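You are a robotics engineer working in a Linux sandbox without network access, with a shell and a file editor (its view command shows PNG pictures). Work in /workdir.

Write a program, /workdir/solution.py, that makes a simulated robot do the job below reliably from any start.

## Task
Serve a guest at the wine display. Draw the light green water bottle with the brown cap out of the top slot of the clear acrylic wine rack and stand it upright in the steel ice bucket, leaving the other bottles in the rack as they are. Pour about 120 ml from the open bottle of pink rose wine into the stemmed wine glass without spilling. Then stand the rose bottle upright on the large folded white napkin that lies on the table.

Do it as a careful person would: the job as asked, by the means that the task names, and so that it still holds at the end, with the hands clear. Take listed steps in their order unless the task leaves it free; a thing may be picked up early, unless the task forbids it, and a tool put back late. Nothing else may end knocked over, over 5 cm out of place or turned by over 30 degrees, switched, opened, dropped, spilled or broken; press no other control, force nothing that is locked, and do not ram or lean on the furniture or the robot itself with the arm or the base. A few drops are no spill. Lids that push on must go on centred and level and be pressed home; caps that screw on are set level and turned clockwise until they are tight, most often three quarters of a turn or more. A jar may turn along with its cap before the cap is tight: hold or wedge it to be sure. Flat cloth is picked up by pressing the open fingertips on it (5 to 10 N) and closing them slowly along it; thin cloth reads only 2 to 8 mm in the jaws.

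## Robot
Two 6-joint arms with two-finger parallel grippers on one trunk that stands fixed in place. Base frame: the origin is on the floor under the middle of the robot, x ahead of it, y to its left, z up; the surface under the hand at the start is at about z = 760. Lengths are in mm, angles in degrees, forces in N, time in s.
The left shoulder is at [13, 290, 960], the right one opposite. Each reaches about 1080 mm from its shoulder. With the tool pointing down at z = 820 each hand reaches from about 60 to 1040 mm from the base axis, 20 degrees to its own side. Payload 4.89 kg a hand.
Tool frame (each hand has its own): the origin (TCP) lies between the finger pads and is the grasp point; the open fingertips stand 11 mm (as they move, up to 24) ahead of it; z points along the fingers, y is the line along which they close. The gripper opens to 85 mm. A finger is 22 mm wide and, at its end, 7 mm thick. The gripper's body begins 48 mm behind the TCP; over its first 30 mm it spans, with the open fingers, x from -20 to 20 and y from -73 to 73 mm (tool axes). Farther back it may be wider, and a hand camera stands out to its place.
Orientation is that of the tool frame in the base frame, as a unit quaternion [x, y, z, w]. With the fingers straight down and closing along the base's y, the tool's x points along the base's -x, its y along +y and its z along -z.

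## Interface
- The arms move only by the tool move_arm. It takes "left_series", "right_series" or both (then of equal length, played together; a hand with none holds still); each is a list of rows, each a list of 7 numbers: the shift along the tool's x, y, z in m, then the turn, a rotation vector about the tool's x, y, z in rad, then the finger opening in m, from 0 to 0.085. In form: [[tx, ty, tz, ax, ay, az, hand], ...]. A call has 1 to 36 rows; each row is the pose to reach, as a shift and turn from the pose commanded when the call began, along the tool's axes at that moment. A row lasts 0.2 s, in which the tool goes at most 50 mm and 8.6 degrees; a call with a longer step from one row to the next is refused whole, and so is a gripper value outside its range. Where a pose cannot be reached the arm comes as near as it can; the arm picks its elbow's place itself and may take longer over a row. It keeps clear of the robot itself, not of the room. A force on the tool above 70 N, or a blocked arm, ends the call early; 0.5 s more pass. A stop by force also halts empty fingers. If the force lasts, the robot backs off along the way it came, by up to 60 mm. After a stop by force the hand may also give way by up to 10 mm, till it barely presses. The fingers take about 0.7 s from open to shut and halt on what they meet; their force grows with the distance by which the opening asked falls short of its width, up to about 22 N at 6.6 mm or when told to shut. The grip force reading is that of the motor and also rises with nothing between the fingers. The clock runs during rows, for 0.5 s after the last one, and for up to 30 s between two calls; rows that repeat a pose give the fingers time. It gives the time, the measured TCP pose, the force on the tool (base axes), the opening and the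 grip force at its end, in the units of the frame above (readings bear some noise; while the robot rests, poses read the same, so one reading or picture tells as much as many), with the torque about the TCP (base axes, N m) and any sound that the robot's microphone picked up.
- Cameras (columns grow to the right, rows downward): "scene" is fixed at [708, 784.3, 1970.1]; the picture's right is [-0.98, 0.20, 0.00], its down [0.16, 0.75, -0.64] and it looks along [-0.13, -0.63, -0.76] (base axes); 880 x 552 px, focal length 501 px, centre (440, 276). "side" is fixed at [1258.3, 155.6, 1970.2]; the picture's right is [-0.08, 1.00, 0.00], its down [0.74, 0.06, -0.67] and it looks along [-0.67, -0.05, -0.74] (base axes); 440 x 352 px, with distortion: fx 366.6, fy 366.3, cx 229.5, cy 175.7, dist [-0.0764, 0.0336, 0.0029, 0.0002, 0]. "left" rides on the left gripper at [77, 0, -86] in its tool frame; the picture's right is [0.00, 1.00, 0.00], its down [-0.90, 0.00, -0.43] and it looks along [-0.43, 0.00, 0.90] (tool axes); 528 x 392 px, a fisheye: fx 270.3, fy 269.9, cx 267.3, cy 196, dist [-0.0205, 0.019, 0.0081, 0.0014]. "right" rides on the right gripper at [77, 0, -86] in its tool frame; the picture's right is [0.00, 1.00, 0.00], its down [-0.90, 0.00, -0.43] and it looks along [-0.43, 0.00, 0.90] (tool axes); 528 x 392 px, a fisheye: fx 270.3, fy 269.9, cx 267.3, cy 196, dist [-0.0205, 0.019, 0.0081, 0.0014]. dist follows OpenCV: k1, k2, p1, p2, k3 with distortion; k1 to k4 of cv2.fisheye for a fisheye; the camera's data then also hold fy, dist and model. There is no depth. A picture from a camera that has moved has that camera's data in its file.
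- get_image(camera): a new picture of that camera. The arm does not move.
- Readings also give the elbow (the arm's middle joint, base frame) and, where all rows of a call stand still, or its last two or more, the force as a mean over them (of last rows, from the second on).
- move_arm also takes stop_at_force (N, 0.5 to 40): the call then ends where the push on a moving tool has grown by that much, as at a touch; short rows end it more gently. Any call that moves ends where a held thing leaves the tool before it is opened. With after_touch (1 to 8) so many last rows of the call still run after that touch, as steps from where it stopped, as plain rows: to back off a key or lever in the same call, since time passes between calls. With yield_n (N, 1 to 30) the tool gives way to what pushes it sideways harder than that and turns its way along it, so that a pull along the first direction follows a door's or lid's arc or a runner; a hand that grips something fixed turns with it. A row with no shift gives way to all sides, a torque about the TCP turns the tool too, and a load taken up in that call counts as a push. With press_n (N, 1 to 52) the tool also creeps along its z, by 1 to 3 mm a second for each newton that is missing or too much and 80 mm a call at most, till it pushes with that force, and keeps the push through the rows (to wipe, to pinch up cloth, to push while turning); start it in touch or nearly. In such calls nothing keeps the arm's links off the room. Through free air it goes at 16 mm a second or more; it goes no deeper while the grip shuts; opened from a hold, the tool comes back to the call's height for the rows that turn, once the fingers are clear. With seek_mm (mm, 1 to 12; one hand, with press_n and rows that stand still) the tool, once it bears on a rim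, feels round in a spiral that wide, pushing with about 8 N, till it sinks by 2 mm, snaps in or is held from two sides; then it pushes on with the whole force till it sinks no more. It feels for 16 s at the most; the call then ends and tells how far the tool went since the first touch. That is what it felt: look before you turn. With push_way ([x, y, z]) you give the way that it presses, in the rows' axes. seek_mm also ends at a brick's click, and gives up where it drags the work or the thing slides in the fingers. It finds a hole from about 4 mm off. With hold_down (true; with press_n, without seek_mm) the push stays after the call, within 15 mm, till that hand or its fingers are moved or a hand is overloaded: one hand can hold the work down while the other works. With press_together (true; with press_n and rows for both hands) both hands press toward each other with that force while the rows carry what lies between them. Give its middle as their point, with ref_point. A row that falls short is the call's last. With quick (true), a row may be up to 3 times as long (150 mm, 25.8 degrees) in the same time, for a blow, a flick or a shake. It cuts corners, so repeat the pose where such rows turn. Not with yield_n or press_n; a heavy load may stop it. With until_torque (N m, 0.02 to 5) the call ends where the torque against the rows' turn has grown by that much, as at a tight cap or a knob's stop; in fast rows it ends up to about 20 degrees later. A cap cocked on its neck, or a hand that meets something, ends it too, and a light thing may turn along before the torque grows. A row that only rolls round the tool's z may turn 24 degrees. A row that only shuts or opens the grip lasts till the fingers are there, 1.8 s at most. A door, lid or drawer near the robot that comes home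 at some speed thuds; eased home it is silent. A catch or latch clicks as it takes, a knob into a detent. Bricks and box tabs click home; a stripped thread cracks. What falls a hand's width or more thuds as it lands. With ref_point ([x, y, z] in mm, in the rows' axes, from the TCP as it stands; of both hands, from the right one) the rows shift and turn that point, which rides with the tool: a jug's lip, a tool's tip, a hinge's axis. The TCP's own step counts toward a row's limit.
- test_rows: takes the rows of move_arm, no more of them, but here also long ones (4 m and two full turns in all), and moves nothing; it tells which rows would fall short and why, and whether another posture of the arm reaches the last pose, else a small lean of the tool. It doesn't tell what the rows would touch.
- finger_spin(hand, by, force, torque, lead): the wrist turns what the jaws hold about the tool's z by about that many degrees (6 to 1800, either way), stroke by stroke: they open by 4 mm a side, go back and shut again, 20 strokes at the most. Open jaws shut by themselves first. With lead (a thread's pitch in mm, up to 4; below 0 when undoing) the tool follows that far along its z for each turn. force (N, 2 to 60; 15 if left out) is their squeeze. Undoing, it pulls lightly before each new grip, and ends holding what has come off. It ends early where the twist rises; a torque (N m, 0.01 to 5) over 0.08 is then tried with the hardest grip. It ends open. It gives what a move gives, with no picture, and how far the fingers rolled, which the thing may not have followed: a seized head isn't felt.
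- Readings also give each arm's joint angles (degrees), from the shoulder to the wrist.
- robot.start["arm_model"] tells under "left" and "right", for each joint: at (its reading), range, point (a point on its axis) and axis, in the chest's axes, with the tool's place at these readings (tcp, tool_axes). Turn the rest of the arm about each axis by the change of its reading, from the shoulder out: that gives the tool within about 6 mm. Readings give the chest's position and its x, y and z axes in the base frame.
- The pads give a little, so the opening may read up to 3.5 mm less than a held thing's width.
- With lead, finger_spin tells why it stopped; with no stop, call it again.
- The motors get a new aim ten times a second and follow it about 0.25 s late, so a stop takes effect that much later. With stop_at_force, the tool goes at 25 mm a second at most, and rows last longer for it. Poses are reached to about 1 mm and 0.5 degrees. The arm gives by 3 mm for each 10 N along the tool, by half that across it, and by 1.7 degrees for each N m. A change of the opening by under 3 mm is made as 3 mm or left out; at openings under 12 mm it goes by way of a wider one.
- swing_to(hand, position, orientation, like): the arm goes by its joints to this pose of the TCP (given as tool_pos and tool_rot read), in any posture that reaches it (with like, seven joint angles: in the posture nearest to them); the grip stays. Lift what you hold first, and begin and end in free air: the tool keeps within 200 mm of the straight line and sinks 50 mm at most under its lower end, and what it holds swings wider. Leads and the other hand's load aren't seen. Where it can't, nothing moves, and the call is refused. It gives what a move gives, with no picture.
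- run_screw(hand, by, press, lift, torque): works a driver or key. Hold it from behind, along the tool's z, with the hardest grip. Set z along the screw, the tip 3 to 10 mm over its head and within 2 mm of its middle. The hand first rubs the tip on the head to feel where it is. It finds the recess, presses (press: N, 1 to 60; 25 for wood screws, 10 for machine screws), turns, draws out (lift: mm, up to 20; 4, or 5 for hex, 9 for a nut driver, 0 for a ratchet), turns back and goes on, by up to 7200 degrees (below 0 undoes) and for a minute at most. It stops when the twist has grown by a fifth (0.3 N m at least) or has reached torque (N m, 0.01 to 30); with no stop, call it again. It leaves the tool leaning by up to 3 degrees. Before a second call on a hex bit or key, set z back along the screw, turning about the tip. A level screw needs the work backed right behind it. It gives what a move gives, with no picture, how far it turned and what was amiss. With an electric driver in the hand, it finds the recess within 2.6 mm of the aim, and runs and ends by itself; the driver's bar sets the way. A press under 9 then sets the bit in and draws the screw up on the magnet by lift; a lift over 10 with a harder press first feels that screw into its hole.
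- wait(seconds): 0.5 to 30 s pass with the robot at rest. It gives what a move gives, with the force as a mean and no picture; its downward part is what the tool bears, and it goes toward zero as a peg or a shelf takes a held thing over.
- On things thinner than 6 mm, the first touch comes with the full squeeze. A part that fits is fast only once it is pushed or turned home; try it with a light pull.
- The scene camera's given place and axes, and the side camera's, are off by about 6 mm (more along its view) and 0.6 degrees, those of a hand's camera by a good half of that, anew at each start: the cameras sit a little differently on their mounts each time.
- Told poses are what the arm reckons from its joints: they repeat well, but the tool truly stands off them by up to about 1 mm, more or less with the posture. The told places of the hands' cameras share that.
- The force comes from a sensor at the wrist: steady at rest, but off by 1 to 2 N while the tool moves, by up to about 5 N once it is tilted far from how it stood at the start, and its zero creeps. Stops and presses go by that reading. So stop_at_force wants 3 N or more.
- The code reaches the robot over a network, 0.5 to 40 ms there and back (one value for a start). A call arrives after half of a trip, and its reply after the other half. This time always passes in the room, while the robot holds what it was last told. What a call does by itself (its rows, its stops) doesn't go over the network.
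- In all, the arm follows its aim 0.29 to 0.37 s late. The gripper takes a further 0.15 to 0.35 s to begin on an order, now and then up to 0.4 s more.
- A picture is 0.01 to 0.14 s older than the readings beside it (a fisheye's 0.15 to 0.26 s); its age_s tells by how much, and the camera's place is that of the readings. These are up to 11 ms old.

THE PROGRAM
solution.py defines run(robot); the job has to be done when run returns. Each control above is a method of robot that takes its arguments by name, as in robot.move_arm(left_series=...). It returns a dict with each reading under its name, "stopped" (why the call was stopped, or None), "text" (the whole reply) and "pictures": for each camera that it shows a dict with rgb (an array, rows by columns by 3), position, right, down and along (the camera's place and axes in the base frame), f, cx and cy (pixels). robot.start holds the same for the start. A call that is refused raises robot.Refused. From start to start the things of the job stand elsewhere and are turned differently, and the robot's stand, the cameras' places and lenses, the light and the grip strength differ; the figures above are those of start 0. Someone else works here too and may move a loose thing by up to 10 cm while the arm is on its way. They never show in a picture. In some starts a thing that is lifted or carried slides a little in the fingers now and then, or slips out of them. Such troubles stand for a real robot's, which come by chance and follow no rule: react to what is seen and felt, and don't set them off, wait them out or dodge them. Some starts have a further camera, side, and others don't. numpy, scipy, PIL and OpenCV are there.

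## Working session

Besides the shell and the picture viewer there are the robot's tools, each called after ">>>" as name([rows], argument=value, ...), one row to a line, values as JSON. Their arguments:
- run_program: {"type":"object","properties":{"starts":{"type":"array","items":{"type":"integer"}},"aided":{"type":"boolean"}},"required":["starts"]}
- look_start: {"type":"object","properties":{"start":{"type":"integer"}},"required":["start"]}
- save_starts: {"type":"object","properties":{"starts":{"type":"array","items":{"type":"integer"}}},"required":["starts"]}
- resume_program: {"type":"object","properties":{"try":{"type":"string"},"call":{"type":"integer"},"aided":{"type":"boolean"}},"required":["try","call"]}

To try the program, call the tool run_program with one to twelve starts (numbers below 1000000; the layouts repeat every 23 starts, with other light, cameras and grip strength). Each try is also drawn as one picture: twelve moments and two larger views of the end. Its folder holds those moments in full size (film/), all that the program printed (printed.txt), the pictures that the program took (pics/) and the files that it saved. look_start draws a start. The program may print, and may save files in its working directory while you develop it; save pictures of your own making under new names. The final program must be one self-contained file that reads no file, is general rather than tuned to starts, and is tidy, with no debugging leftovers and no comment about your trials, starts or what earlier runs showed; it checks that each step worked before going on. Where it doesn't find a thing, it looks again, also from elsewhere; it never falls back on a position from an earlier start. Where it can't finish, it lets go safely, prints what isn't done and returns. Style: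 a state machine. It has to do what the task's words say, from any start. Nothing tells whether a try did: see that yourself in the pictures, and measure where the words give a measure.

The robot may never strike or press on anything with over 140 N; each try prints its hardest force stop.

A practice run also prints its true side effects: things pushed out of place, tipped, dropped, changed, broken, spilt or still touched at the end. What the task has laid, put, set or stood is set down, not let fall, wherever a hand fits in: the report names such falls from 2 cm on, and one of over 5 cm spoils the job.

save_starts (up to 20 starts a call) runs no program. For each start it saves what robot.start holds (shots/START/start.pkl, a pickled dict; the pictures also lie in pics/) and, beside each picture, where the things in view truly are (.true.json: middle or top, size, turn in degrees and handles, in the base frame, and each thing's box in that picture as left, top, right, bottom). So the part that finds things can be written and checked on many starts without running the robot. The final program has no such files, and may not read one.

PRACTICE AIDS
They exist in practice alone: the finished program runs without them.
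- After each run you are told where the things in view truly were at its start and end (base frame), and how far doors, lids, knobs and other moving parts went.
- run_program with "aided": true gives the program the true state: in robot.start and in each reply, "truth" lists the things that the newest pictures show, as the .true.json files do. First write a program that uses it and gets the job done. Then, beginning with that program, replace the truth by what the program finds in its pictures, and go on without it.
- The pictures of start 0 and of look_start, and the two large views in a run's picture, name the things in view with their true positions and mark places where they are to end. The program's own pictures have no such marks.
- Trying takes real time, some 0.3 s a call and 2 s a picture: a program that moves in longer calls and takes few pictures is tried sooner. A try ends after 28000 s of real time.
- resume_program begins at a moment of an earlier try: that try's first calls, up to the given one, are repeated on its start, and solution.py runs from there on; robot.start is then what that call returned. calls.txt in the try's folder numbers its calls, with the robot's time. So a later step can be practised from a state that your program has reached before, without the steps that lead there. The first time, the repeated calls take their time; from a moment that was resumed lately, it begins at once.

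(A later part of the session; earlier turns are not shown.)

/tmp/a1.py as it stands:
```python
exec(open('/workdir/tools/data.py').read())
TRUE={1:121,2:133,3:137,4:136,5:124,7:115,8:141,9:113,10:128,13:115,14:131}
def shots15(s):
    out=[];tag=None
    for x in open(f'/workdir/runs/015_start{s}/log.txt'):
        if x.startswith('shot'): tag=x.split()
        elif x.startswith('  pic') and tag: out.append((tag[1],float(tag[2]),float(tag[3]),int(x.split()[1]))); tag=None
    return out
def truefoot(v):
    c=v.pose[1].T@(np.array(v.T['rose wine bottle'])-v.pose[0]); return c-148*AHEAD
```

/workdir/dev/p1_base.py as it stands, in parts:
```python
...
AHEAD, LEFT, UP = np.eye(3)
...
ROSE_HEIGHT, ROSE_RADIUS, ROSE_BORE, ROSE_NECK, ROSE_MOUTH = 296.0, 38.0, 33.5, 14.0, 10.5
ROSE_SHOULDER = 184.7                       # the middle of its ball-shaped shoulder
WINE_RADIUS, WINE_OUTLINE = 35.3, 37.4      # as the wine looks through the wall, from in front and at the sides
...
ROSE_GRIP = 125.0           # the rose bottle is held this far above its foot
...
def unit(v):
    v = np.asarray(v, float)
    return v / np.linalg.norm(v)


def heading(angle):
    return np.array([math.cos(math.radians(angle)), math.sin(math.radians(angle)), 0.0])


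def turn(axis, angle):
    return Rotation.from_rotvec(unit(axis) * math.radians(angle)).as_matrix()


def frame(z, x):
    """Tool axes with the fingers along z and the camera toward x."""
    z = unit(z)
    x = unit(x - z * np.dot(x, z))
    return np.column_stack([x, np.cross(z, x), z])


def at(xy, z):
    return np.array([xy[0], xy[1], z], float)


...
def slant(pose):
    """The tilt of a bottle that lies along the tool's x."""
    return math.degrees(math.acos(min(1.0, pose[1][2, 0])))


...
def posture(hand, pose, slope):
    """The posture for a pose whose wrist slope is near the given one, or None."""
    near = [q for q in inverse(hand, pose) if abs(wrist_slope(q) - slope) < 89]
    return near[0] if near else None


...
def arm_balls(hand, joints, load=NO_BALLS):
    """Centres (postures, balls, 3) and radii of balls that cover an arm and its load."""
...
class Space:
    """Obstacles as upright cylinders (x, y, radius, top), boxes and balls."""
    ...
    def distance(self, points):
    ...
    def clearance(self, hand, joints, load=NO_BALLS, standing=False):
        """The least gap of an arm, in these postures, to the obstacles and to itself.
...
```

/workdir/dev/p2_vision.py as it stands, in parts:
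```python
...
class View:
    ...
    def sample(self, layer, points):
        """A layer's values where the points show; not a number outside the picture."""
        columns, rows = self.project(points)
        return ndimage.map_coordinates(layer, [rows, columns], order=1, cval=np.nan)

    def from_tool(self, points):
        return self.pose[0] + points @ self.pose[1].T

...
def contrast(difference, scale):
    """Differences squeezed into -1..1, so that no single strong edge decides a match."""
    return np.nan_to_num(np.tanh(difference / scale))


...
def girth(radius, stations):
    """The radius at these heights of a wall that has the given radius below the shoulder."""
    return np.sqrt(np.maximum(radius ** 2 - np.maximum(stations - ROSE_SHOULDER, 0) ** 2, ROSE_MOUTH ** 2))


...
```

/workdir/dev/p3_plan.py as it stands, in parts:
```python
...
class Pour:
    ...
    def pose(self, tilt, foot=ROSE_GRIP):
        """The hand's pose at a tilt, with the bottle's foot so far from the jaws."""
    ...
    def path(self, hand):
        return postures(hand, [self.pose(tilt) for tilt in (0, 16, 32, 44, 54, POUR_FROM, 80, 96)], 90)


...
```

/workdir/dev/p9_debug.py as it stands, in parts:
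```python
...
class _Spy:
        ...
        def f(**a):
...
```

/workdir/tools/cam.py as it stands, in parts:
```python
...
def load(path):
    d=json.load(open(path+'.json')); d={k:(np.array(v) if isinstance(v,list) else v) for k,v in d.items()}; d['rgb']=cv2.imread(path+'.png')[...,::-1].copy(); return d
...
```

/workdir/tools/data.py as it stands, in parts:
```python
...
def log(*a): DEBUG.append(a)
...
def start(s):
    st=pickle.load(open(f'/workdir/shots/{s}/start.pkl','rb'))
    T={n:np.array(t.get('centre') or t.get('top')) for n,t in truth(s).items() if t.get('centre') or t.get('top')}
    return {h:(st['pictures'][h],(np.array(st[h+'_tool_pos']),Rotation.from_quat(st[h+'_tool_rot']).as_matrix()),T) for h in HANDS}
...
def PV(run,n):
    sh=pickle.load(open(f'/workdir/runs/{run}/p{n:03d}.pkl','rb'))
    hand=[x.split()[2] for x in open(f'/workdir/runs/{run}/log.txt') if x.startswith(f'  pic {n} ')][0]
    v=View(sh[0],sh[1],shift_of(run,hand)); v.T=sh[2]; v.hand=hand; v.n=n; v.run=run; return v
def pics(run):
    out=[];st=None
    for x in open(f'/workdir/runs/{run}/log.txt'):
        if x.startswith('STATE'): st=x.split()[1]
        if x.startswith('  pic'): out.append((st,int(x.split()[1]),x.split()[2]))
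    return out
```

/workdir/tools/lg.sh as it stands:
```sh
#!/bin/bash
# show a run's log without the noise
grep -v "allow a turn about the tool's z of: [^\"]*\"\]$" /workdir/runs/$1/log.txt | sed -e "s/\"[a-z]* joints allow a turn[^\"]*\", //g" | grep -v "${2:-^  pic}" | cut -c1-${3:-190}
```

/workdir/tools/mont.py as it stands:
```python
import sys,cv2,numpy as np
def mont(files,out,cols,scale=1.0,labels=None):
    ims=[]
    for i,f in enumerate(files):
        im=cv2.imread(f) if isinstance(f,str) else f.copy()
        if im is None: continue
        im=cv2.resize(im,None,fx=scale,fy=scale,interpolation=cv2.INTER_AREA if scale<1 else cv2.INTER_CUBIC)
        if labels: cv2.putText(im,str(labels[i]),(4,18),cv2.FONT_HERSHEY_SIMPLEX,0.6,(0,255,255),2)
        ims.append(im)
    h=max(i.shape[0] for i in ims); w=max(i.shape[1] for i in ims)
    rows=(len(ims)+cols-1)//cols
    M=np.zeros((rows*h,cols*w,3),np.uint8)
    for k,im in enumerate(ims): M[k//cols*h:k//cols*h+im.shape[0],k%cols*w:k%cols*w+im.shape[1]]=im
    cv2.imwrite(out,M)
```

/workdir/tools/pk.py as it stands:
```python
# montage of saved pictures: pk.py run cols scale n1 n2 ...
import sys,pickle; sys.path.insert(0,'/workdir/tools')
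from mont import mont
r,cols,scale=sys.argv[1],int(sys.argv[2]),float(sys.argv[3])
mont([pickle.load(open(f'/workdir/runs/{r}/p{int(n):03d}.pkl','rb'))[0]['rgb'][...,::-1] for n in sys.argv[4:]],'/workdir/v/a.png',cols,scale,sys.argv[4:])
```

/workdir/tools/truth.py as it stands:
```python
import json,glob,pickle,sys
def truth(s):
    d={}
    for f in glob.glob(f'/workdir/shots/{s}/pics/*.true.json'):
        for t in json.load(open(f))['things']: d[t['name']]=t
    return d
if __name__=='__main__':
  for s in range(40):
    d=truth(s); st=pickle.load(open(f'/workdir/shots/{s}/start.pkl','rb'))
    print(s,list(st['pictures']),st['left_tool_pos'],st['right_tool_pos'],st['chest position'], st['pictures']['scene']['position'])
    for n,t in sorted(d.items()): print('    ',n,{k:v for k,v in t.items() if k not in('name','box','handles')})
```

View /workdir/runs/016_start6/film.png

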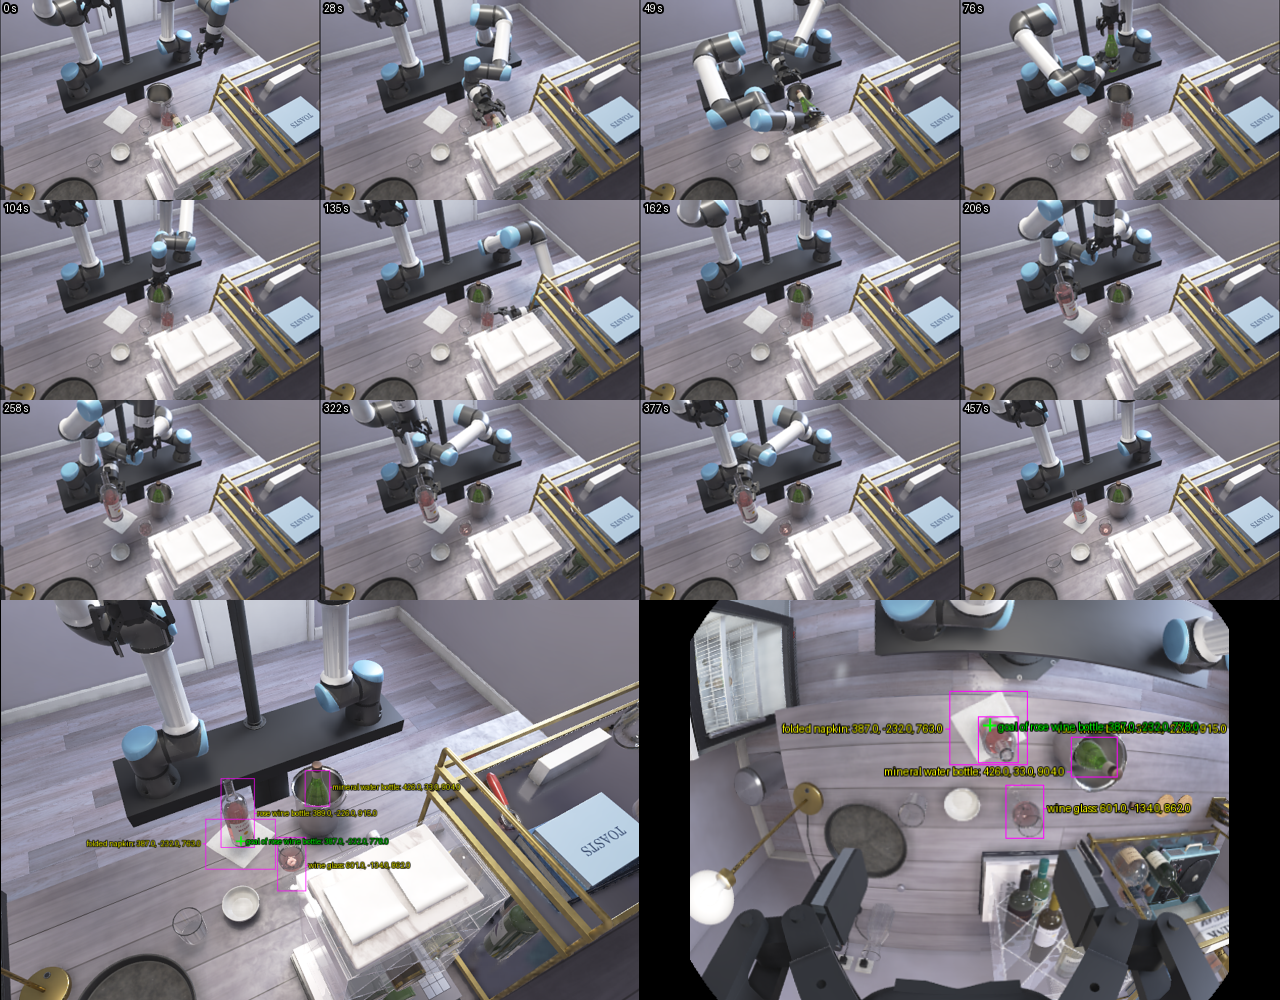

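```bash
cd /workdir; tools/lg.sh 016_start6 xxx 120 | sed -n '/STATE grip_rose/,$p' | grep -v "^creep\|text\|stopped" | sed -n '1,125p' | tr '\n' ';' | cut -c1-5000; echo; tools/lg.sh 016_start6 xxx 120 | sed -n '/TROUBLE pour.* 315/,$p' | head -24 | tr '\n' ';'
```

```text
STATE grip_rose 123.50;  pic 76 left;foot 0.62 [  0.4  -0.4 209. ];  pic 79 left;level 0.68 209.00 695.38;level 0.58 208.25 694.54;  HELD rose wine bottle left [23.2  -0.14 -3.27] tilt 0 80 142.00;take left 74.90 43.60;STATE lift_rose 142.00;  HELD rose wine bottle left [-1.6   0.28 -3.4 ] tilt 0 81 143.70;  pic 82 left;held 0.21 147.00;touch 3.60 [-0.1, -2.9, -10.9];touch 3.60 [-0.4, -2.4, -9.2];TROUBLE lift_rose the rose bottle has slid in the jaws 150.80;STATE recover 150.80;STATE survey 156.20;  pic 94 left;shift left [-1.87  3.   -2.27];  pic 95 right;shift right [-1.6   0.87  5.2 ];anywhere glass 0.36 0.11 [ 604. -132.];anywhere rose 0.63 0.22 [610.5   3.5];anywhere tumbler 0.15 0.10 [ 633.5 -458. ];anywhere bucket 0.79 0.33 [425.  40.];anywhere napkin 0.89 0.48 [ 390. -226.];STATE reach_rose 161.60;choose (np.float64(10.30851377467914), 'left', -100);  pic 101 left;near rose 1.00 [604.5  -1. ];STATE grip_rose 172.70;  pic 104 left;foot 0.61 [ -0.4  -0.7 209.6];  pic 107 left;level 0.69 209.75 696.22;level 0.58 192.75 651.75;  HELD rose wine bottle left [24.1  -0.03 -3.78] tilt 0 108 190.90;take left 74.90 43.90;STATE lift_rose 190.90;  pic 110 left;held 0.26 121.00;STATE carry_to_glass 195.80;pour plan 40.97 -18 -1;  HELD rose wine bottle left [16.1   0.57 -4.38] tilt 1 114 200.40;  HELD rose wine bottle left [11.78  0.05 -4.35] tilt 1 116 203.80;watch 1;  pic 118 right;near glass 0.57 [ 612.25 -129.75];  pic 119 left;held 0.17 133.00;STATE pour 206.00;  pic 123 left;held 0.29 135.50;tilt 11.74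 49.63 697.95;  pic 124 right;near glass 0.54 [ 607.75 -133.5 ];  pic 127 left;held 0.24 136.50;tilt 15.45 67.89 705.28;V0 673.98 [696.22 651.75];  pic 129 left;held 0.29 135.50;final 83.07 83.24;  pic 138 right;  pic 141 left;held 0.27 136.50;tilt 41.59 67.97 558.97;POURED 115.02;  HELD rose wine bottle left [ 4.61  0.48 -5.62] tilt 2 142 250.30;  pic 143 right;pink -0.37;TROUBLE pour the wine is not to be seen in the glass 250.30;STATE recover 250.30;STATE carry_to_glass 252.10;pour plan 43.43 -18 -1;watch 1;  pic 149 right;near glass 0.29 [ 612.25 -129.  ];  pic 150 left;held 0.40 143.50;STATE pour 256.60;  pic 154 left;held 0.38 142.50;tilt 21.23 49.85 541.73;  pic 155 right;near glass 0.31 [ 608.5  -134.25];  pic 158 left;held 0.26 142.00;tilt 36.42 67.82 552.24;POURED 121.74;  HELD rose wine bottle left [ 0.21  0.52 -6.14] tilt 2 159 271.70;  pic 160 right;pink -0.37;TROUBLE pour the wine is not to be seen in the glass 271.70;STATE recover 271.70;STATE carry_to_glass 273.50;pour plan 43.43 -18 -1;watch 1;  pic 166 right;near glass 0.30 [ 610.75 -130.5 ];  pic 167 left;held 0.29 147.50;STATE pour 277.90;  pic 171 left;held 0.37 148.50;tilt 16.52 49.72 535.57;  pic 172 right;near glass 0.29 [ 607.75 -135.  ];  pic 175 left;held 0.29 148.00;tilt 27.82 67.54 547.47;POURED 126.51;  pic 177 right;pink -0.36;TROUBLE pour the wine is not to be seen in the glass 293.00;STATE recover 293.00;STATE carry_to_glass 294.80;pour plan 43.43 -18 -1;watch 1;  pic 183 right;near glass 0.34 [ 609.25 -132.75];  pic 184 left;held 0.30 148.50;STATE pour 300.20;  HELD rose wine bottle left [-5.5   0.53 -6.45] tilt 2 185 301.30;

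TROUBLE pour the wine is not to be seen in the glass 315.50;STATE recover 315.50;STATE carry_to_glass 318.10;pour plan 43.43 -18 -1;watch 2;  pic 201 right;near glass 0.12 [ 610.  -133.5];watch 14;  pic 203 right;watch 11;  pic 205 right;anywhere glass 0.17 0.04 [ 605.5 -136.5];watch 9;  pic 208 right;anywhere glass 0.38 0.05 [ 607. -138.];TROUBLE carry_to_glass the glass is not where it was 333.00;STATE recover 333.00;STATE carry_to_glass 335.60;pour plan 43.43 -18 -1;watch 2;  pic 217 right;near glass 0.20 [ 607.75 -133.5 ];watch 14;  pic 219 right;
```

```bash
cd /workdir; python3 tools/pk.py 016_start6 4 0.9 82 104 107 110 119 123 127 141 118 138 143 201
```

```text
(no output)
```

View /workdir/v/a.png

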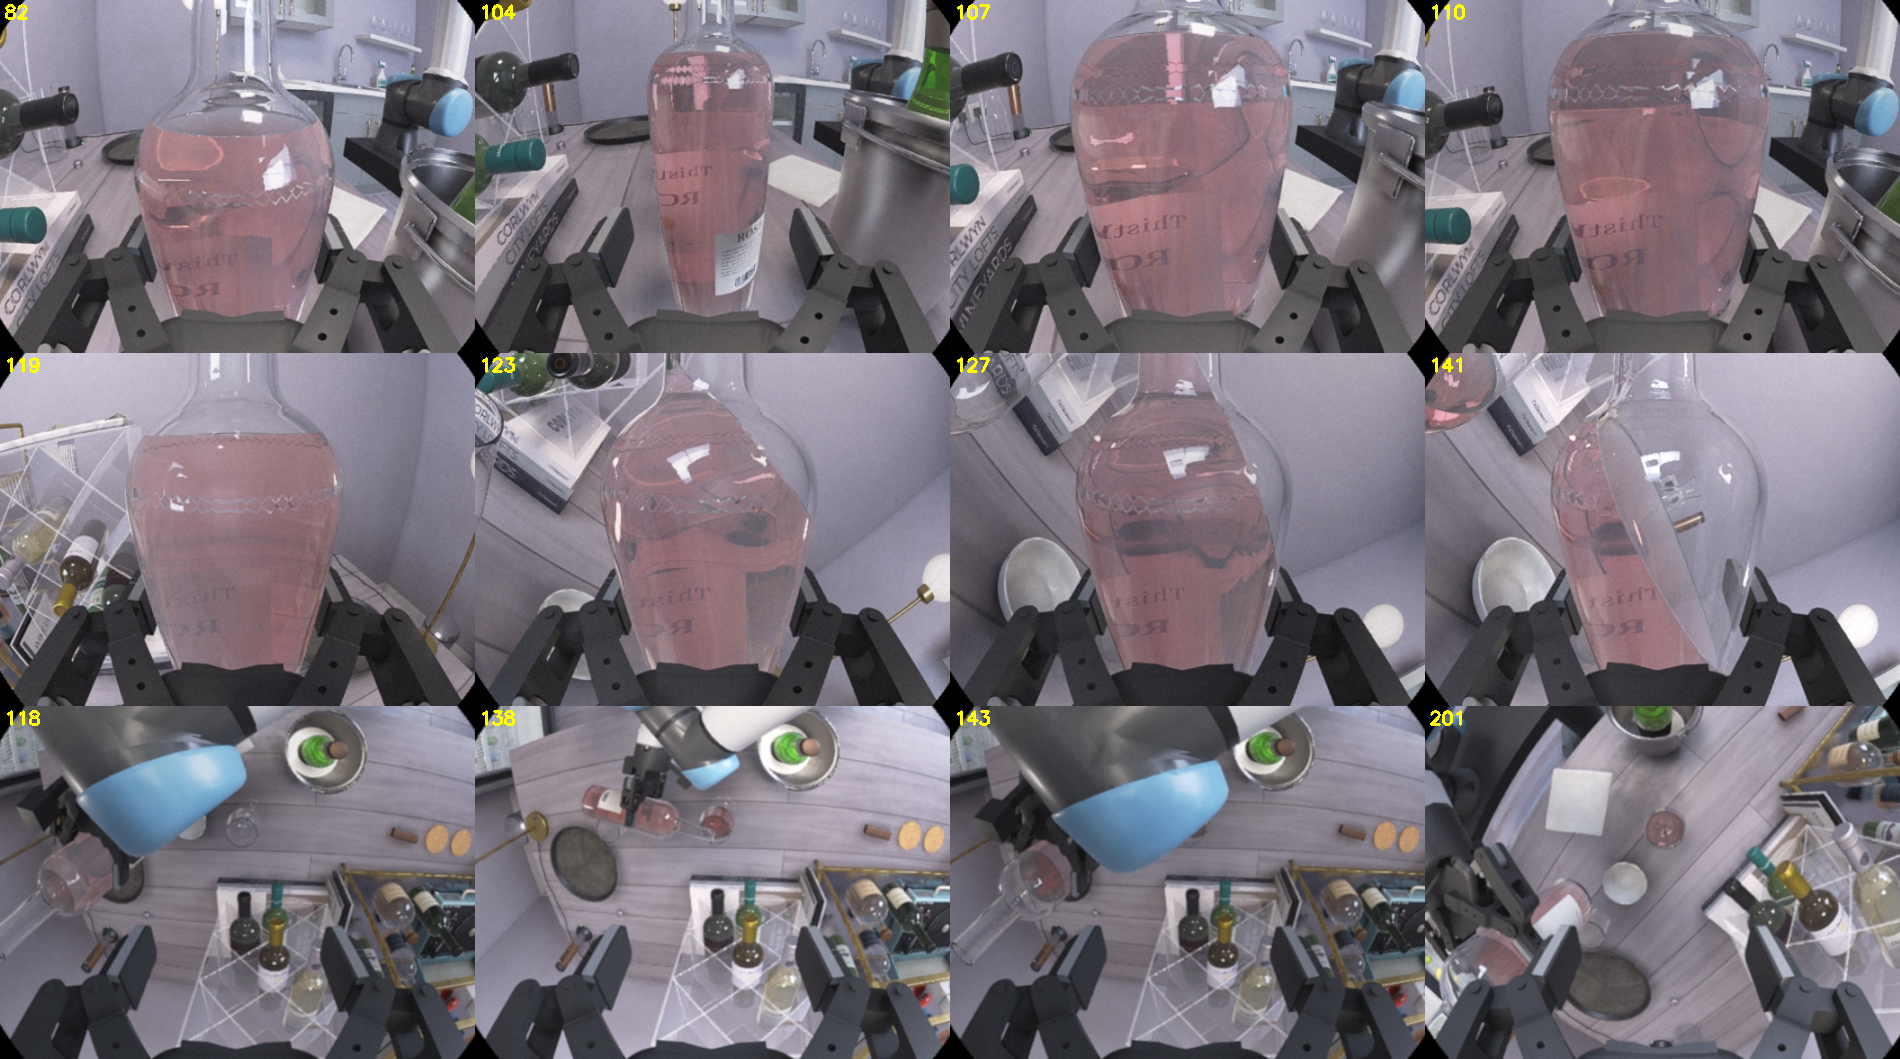

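```bash
cd /workdir; tools/lg.sh 016_start63 xxx 120 | sed -n '/STATE check_water/,/STATE grip_rose/p' | tr '\n' ';'; echo; echo; grep -A14 "STATE place_rose" runs/016_start89/log.txt | head -20 | cut -c1-330; cat > /tmp/c2.py <<'E'
exec(open('/workdir/tools/data.py').read())
for d in (0,15,30,45,62):
    q=posture('right',(at((370,-422),897)-d*heading(60),frame(heading(60),UP)),90); a,ra=arm_balls('right',q); a=a[0]; S=Space()
    g=S.distance(a)-ra; print(d,q,'own %.0f'%S.clearance('right',q),g.round())
print(a)
E
python3 /tmp/c2.py; python3 - <<'E'
import pickle
s=pickle.load(open('/workdir/shots/0/start.pkl','rb'))
print(s['arm_model']['right'])
E
```

```text
STATE check_water 102.70;  pic 62 left;cap 1.53 0 [ 387.33  219.83 1047.  ];STATE survey 105.70;  pic 67 left;shift left [0.   0.6  2.33];  pic 68 right;shift right [ 2.6  3.4 -1.2];anywhere glass 0.65 0.06 [ 584.5 -120. ];anywhere rose 0.33 0.18 [384.  210.5];anywhere tumbler 0.36 0.05 [ 576.5 -410. ];anywhere bucket 0.76 0.28 [380.  222.5];anywhere napkin 0.95 0.49 [ 372. -292.];STATE reach_rose 109.60;TROUBLE reach_rose neither hand can get at the rose bottle 109.60;STATE recover 109.60;STATE survey 115.60;  pic 73 left;shift left [0.   0.6  2.47];  pic 74 right;shift right [ 2.73  3.   -1.33];anywhere glass 0.61 0.06 [ 584.5 -120. ];anywhere rose 0.33 0.27 [384.  210.5];anywhere tumbler 0.34 0.06 [ 576.5 -411.5];anywhere bucket 0.74 0.29 [375. 225.];anywhere napkin 0.95 0.50 [ 372. -295.];watch 128;  pic 78 right;anywhere rose 0.65 0.48 [580.5  80. ];STATE reach_rose 126.40;choose (18.0, 'right', 45);  pic 86 right;near rose 0.82 [579.   81.5];STATE grip_rose 137.50;

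STATE place_rose 214.20
  text 131 ["right joints allow a turn about the tool's z of: [170.0, -170.0]"]
  text 132 ["right joints allow a turn about the tool's z of: [170.0, -70.0]"]
  pic 133 left
near napkin 0.84 [ 375.5 -419. ]
  text 134 ["right joints allow a turn about the tool's z of: [170.0, -170.0]"]
  stopped 135 stopped in row 18 (right hand): the force on the tool changed by as much as was asked; the commanded pose now lies on the row's line, as far along as the tool got
  text 135 ["right joints allow a turn about the tool's z of: [170.0, -170.0]", "stopped in row 18 (right hand): the force on the tool changed by as much as was asked; the commanded pose now lies on the row's line, as far along as the tool got"]
touch -0.40 [-1.5, 1.2, -11.4]
  stopped 136 stopped in row 3 (right hand): the force on the tool changed by as much as was asked; the commanded pose now lies on the row's line, as far along as the tool got
  text 136 ["right joints allow a turn about the tool's z of: [170.0, -170.0]", "stopped in row 3 (right hand): the force on the tool changed by as much as was asked; the commanded pose now lies on the row's line, as far along as the tool got"]
touch -0.20 [-1.8, 1.1, -11.1]
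down [ 368.8 -419.7  891.8] [-1.8, 1.1, -11.1] 892.00
  text 137 ["right joints allow a turn about the tool's z of: [170.0, -170.0]"]
STATE check_rose 228.00
--
STATE place_rose 291.20
  text 175 ["right joints allow a turn about the tool's z of: [170.0, -170.0]"]
  text 176 ["right joints allow a turn about the tool's z of: [170.0, -170.0]"]
  pic 177 left
0 [-76.4  16.6 144.2  70.8  46.4   0. ] own 30 [-108.   -2.   13.   79.  157.  238.  320.  308.  266.  213.  166.  131.  116.  126.  137.  160.  101.   49.   51.   50.   51.   59.   30.  147.  130.   72.   72.   79.   79.]
15 [-78.7  17.  143.4  70.4  48.7   0. ] own 30 [-108.   -2.   13.   78.  157.  238.  320.  307.  266.  213.  168.  134.  121.  132.  142.  164.  101.   49.   51.   50.   51.   59.   30.  147.  130.   72.   72.   79.   79.]
30 [-80.8  17.5 142.4  70.   50.8   0. ] own 30 [-108.   -2.   13.   78.  156.  237.  320.  307.  266.  214.  170.  138.  126.  138.  148.  164.  101.   49.   51.   50.   51.   59.   30.  147.  130.   72.   72.   79.   79.]
45 [-82.8  18.1 141.4  69.5  52.8   0. ] own 30 [-108.   -2.   13.   78.  156.  237.  319.  306.  266.  215.  172.  142.  132.  145.  151.  164.  101.   49.   51.   50.   51.   59.   30.  147.  130.   72.   72.   79.   79.]
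62 [-84.9  18.7 140.1  68.8  54.9   0. ] own 30 [-108.   -2.   13.   78.  156.  237.  319.  305.  267.  217.  176.  148.  140.  154.  152.  164.  101.   49.   51.   50.   51.   59.   30.  147.  130.   72.   72.   79.   79.]
[[  60.  -420.   960. ]
 [ 197.5 -407.8  960. ]
 [ 199.9 -435.  1040.5]
 [ 202.3 -462.2 1121. ]
 [ 204.7 -489.4 1201.5]
 [ 207.1 -516.6 1282. ]
 [ 209.5 -543.8 1362.5]
 [  79.  -555.3 1362.5]
 [  81.1 -578.8 1301.6]
 [  83.2 -602.4 1240.7]
 [  85.2 -625.9 1179.7]
 [  87.3 -649.4 1118.8]
 [  89.4 -672.9 1057.9]
 [  91.5 -696.5  997. ]
 [ 154.2 -690.9  997. ]
 [ 218.  -685.3 1012. ]
 [ 218.  -685.3  947. ]
 [ 210.5 -698.3  897. ]
 [ 240.5 -646.3  897. ]
 [ 264.  -605.6  897. ]
 [ 284.  -571.   897. ]
 [ 300.  -543.2  897. ]
 [ 286.5 -566.6  862. ]
 [ 296.  -550.2  974. ]
 [ 279.  -579.6  952. ]
 [ 359.9 -545.5  897. ]
 [ 268.1 -492.5  897. ]
 [ 378.2 -501.8  897. ]
 [ 296.8 -454.8  897. ]]
{'at': [23.26, 12.03, 0.0, 17.8, 29.84, 90.0, 23.24], 'range': [[-170.0, 170.0], [-95.0, 112.0], [0.0, 0.0], [2.0, 164.0], [-66.0, 273.0], [-170.0, 170.0], [-175.0, 175.0]], 'point': [[60.0, -420.0, 0.0], [5.5, -293.2, 0.0], [5.5, -293.2, 0.0], [138.6, -378.6, 415.7], [317.7, -301.6, 755.7], [267.6, -184.9, 755.7], [359.5, -145.4, 655.8]], 'axis': [[0.0, 0.0, 1.0], [-0.3949, 0.9187, 0.0], [0.0, 0.0, 0.0], [-0.3949, 0.9187, 0.0], [0.3949, -0.9187, 0.0], [-0.9187, -0.3949, -0.0002], [0.0002, 0.0, -1.0]], 'slides': [False, False, False, False, False, False, False], 'tcp': [359.5, -145.4, 513.7], 'tool_axes': [[-1.0, -0.0003, -0.0002], [-0.0003, 1.0, 0.0], [0.0002, 0.0, -1.0]]}
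```

View /workdir/runs/016_start89/film.png

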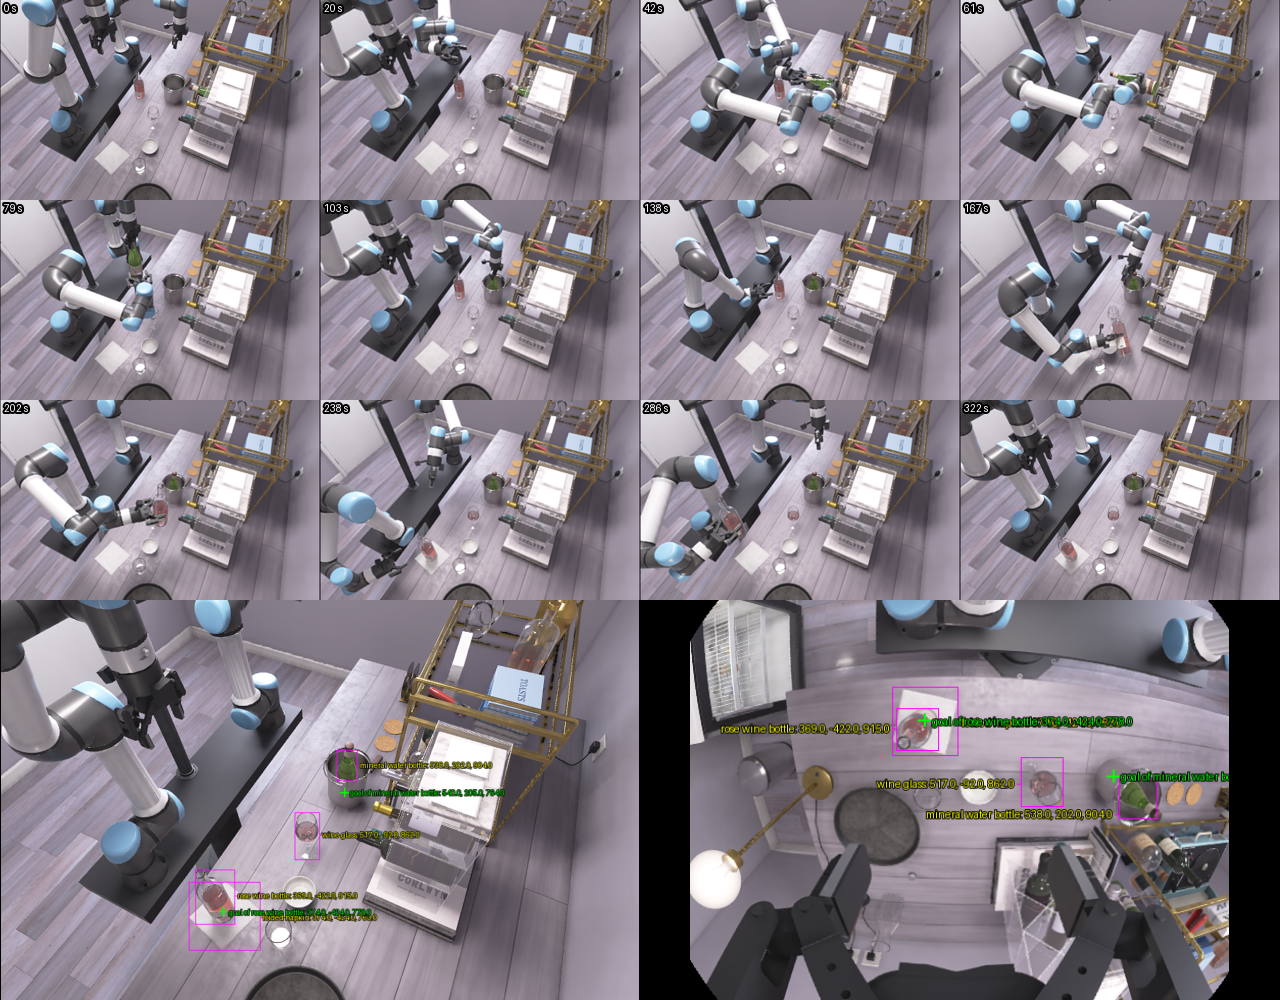

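```bash
cd /workdir; cat > /tmp/sets.py <<'E'
exec(open('/tmp/a1.py').read())
import os
def heldset(runs):
    out=[]
    for run in runs:
        for st,n,h in pics(run):
            if st in('lift_rose','carry_to_glass','pour','carry_to_napkin') and os.path.exists(f'/workdir/runs/{run}/p{n:03d}.pkl'):
                v=PV(run,n); f=truefoot(v)
                if abs(f[1])<6 and abs(f[2])<10 and -200<f[0]<-115: v.f=f; v.t=slant(v.pose); out.append(v)
    return out
RUNS=[f'015_start{s}' for s in TRUE]+[os.path.basename(r) for r in sorted(glob.glob('/workdir/runs/01[6-9]_*')+glob.glob('/workdir/runs/02*')) if os.path.exists(r+'/log.txt') and 'HELD' in open(r+'/log.txt').read()]
E
cat > /tmp/a10.py <<'E'
exec(open('/tmp/sets.py').read())
VS=[v for v in heldset(RUNS) if v.t<81]; print(len(VS))
def curves(view):
    feet = np.arange(ROSE_GRIP - 7, ROSE_GRIP + 75, 0.5)
    radii, angles = ROSE_RADIUS + np.arange(-2.5, 5, 0.5)[:, None, None], np.radians(np.arange(30, 75, 0.75))
    out = []
    for foot in feet:
        centre = view.from_tool((ROSE_SHOULDER - foot) * AHEAD)
        up, side, sight = frame(view.place - centre, view.pose[1][:, 0]).T
        lean = radii / np.linalg.norm(view.place - centre)
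        spokes = np.array([[np.outer(np.cos(angles), up) + np.outer(way * np.sin(angles), side)] for way in (1, -1)])
        P=centre + radii * (lean * sight + np.sqrt(1 - lean ** 2) * spokes); row=[]
        for layers in ([view.light],[view.light+view.red],[view.light,view.red],[view.light,2*view.red],[view.light-view.red]):
            g=[np.abs(np.gradient(view.sample(l,P),axis=(1,2))) for l in layers]; across,along=np.sum(g,0)
            edges = contrast(np.maximum(across - 4 * along, 0), 0.008).mean((0, 2)); row.append(edges[:5].mean() - edges[-5:].mean() / 2)
        e=np.max([contrast(np.maximum(a-4*b,0),0.008) for a,b in g],0) if 0 else None
        gl,gr=[np.abs(np.gradient(view.sample(l,P),axis=(1,2))) for l in (view.light,view.red)]
        for w in (1,2):
            edges=np.maximum(contrast(np.maximum(gl[0]-4*gl[1],0),0.008),contrast(np.maximum(gr[0]-4*gr[1]-0.01*w,0),0.008)).mean((0,2)); row.append(edges[:5].mean() - edges[-5:].mean() / 2)
        out.append(row)
    return feet,ndimage.gaussian_filter1d(np.array(out),2,axis=0)
C=[curves(v) for v in VS]; feet=C[0][0]
for k in range(7):
    M=np.array([c[1][:,k] for c in C]); best=feet[M.argmax(1)]; e=best+[v.f[0] for v in VS]; pk=M.max(1); sec=np.array([m[np.abs(feet-b)>8].max() for m,b in zip(M,best)])
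    print(k,'bias %.1f sd %.2f max %.1f peak min %.2f mean %.2f  second max %.2f margin min %.2f'%(e.mean(),e.std(),np.abs(e-e.mean()).max(),pk.min(),pk.mean(),sec.max(),(pk-sec).min()), np.sort(pk-sec)[:6]*100)
E
python3 /tmp/a10.py
```

```text
160
0 bias 0.4 sd 1.66 max 4.9 peak min 0.19 mean 0.44  second max 0.32 margin min 0.06 [ 5.6  5.7  8.7  8.8 10.4 11.6]
1 bias 0.5 sd 1.64 max 4.9 peak min 0.17 mean 0.43  second max 0.31 margin min 0.05 [5.1 5.4 7.9 8.5 8.9 9.7]
2 bias 0.4 sd 1.70 max 5.0 peak min 0.15 mean 0.43  second max 0.32 margin min 0.03 [3.  4.6 4.6 6.3 6.4 7.1]
3 bias 0.4 sd 1.76 max 5.9 peak min 0.14 mean 0.41  second max 0.30 margin min 0.02 [1.6 2.  3.4 4.  4.2 4.5]
4 bias 0.4 sd 1.64 max 5.1 peak min 0.22 mean 0.43  second max 0.33 margin min 0.04 [4.2 4.9 7.1 7.8 8.  9.1]
5 bias 0.4 sd 1.65 max 4.7 peak min 0.21 mean 0.47  second max 0.34 margin min 0.08 [ 8.   8.3  9.6 10.2 10.8 11.6]
6 bias 0.4 sd 1.66 max 4.6 peak min 0.20 mean 0.45  second max 0.33 margin min 0.06 [ 6.   6.3  8.9  9.  10.5 11.6]
```

```bash
cd /workdir; cat > /tmp/a11.py <<'E'
exec(open('/tmp/sets.py').read())
def lm(view, foot, levels, mode):
    toward = unit((view.place - foot) * (1, 1, 0))
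    arc = np.array([turn(UP, angle) @ toward for angle in range(-44, 45, 4)])
    def red(d): return view.sample(view.red, (foot + np.outer(levels + d, UP))[:, None] + arc*girth(WINE_RADIUS,levels+d)[:,None,None])
    if mode==0: return contrast(red(-1)-red(1),0.15).mean(1)
    if mode==1: return contrast(red(-1)-red(1),0.3).mean(1)*1.5
    if mode==2: return (contrast(red(-1)-red(1),0.15)+contrast(red(-3)-red(3),0.3)).mean(1)/1.7
    if mode==3: return (contrast(red(-1)-red(1),0.15)*contrast(red(-3)-np.maximum(red(3),0)*0.0,0.15).clip(0,1)-0.5*contrast(red(2).clip(0,9),0.3)).mean(1)
levels=np.arange(70,220,0.25)
for run in RUNS+['014_start0','014_start11','014_start18','010_start2','010_start4','010_start5']:
    ps=[(n) for st,n,h in pics(run) if st=='grip_rose']
    for n in ps:
        try: v=PV(run,n)
        except Exception as e: continue
        foot=at(v.T['rose wine bottle'],v.T['rose wine bottle'][2]-148); R=[]
        for mode in range(4):
            m=ndimage.gaussian_filter1d(lm(v,foot,levels,mode),1.5); b=levels[np.argmax(m)]; R.append('%6.1f(%.2f/%.2f)'%(b,m.max(),m[np.abs(levels-b)>4].max()))
        print('%-12s %3d'%(run,n),*R)
E
python3 /tmp/a11.py
```

```text
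015_start1    17  184.8(0.72/0.25)  185.0(0.66/0.20)  185.0(0.74/0.31)  185.0(0.59/0.04)
015_start1    20  185.0(0.47/0.32)  185.0(0.46/0.27)  185.0(0.45/0.39)  185.0(0.35/0.10)
015_start2    17  187.0(0.72/0.18)  186.8(0.67/0.16)  187.0(0.76/0.19)  187.0(0.60/0.02)
015_start2    20  187.0(0.73/0.17)  187.0(0.70/0.14)  187.0(0.69/0.19)  187.0(0.48/0.06)
015_start3    12  194.2(0.94/0.33)  194.2(1.06/0.29)  194.2(1.02/0.40)  194.2(0.90/0.04)
015_start3    15  194.5(0.94/0.19)  194.5(1.09/0.20)  194.5(1.01/0.25)  194.5(0.90/0.00)
015_start4    16  151.8(0.67/0.26)  151.8(0.58/0.20)  151.8(0.66/0.20)  151.8(0.46/0.03)
015_start4    19  150.0(0.58/0.15)  150.0(0.53/0.13)  149.8(0.62/0.17)  150.0(0.38/0.04)
015_start5    31  197.8(0.90/0.17)  197.8(0.95/0.13)  197.8(0.97/0.23)  197.8(0.85/-0.00)
015_start5    34  197.8(0.93/0.17)  197.8(1.05/0.15)  197.8(0.98/0.19)  197.8(0.88/0.00)
015_start7    13  171.8(0.63/0.34)  171.8(0.61/0.31)  171.8(0.67/0.39)  171.8(0.49/0.20)
015_start7    16  171.2(0.50/0.29)  171.2(0.46/0.30)  171.2(0.47/0.38)  171.0(0.29/0.14)
015_start8    18  172.5(0.58/0.47)  172.5(0.58/0.39)  173.0(0.65/0.53)  172.5(0.38/0.27)
015_start8    21  175.2(0.85/0.16)  175.2(0.86/0.13)  175.2(0.87/0.18)  175.2(0.73/0.07)
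015_start9    17  161.8(0.64/0.11)  161.8(0.55/0.08)  161.8(0.67/0.15)  161.8(0.46/0.02)
015_start9    20  161.0(0.65/0.15)  161.0(0.58/0.13)  161.0(0.65/0.19)  161.0(0.46/0.03)
015_start10   17  203.8(0.46/0.35)  203.8(0.39/0.28)  204.0(0.47/0.43)  203.8(0.27/0.18)
015_start10   20  204.0(0.43/0.32)  204.0(0.38/0.27)  204.2(0.43/0.39)  203.8(0.29/0.13)
015_start13   12  195.0(0.81/0.39)  195.0(0.79/0.34)  195.0(0.88/0.44)  195.0(0.73/0.13)
015_start13   15  195.5(0.71/0.34)  195.2(0.71/0.33)  195.5(0.75/0.44)  195.2(0.58/0.18)
015_start14   16  168.8(0.53/0.18)  168.8(0.45/0.14)  168.8(0.53/0.23)  168.8(0.32/0.09)
015_start14   19  167.8(0.80/0.16)  167.8(0.78/0.12)  167.8(0.75/0.19)  167.8(0.60/0.06)
016_start1    79  184.2(0.77/0.22)  184.2(0.72/0.18)  184.2(0.79/0.30)  184.2(0.65/0.02)
016_start1    82  185.2(0.52/0.30)  185.2(0.50/0.25)  185.5(0.49/0.36)  185.2(0.38/0.08)
016_start12   80  157.0(0.71/0.28)  157.0(0.64/0.24)  157.0(0.73/0.31)  157.0(0.54/0.19)
016_start12   83  155.5(0.77/0.16)  155.8(0.75/0.13)  155.5(0.79/0.20)  155.5(0.59/0.08)
016_start6    76  209.8(0.70/0.26)  209.8(0.62/0.21)  209.8(0.68/0.27)  210.0(0.47/0.01)
016_start6    79  210.0(0.60/0.58)  210.0(0.52/0.50)  210.0(0.60/0.54)  210.0(0.35/0.35)
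016_start6   104  210.0(0.68/0.25)  210.0(0.60/0.20)  210.2(0.68/0.25)  210.2(0.47/0.00)
016_start6   107  210.0(0.60/0.59)  210.0(0.52/0.51)  210.0(0.58/0.55)  193.2(0.35/0.32)
016_start63   89  150.0(0.64/0.16)  150.0(0.55/0.12)  149.8(0.65/0.21)  150.0(0.44/0.06)
016_start63   92  149.0(0.55/0.15)  149.0(0.46/0.13)  149.0(0.52/0.16)  149.0(0.33/0.04)
016_start89   79  178.8(0.66/0.37)  178.8(0.59/0.31)  178.8(0.69/0.44)  178.8(0.51/0.13)
016_start89   82  179.0(0.64/0.20)  179.0(0.61/0.17)  179.0(0.67/0.24)  179.0(0.46/0.11)
016_start89  159  147.0(0.68/0.19)  147.0(0.60/0.19)  147.0(0.71/0.22)  147.0(0.46/0.14)
016_start89  162  146.2(0.64/0.19)  146.2(0.57/0.16)  146.2(0.61/0.25)  146.2(0.39/0.09)
014_start0    95  168.8(0.53/0.49)  169.0(0.45/0.42)  169.0(0.61/0.46)  179.2(0.27/0.19)
014_start0    98  178.0(0.75/0.17)  178.0(0.72/0.14)  178.0(0.69/0.19)  178.0(0.55/0.07)
014_start11   92  186.0(0.58/0.26)  186.0(0.49/0.20)  186.0(0.55/0.27)  186.0(0.33/0.01)
014_start11   95  185.5(0.38/0.33)  185.5(0.33/0.30)  175.5(0.48/0.34)  176.5(0.19/0.13)
014_start18  111  158.2(0.48/0.18)  158.2(0.41/0.15)  158.2(0.49/0.19)  158.2(0.29/0.04)
014_start18  114  158.2(0.60/0.19)  158.2(0.56/0.17)  158.0(0.58/0.19)  158.2(0.41/0.05)
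```

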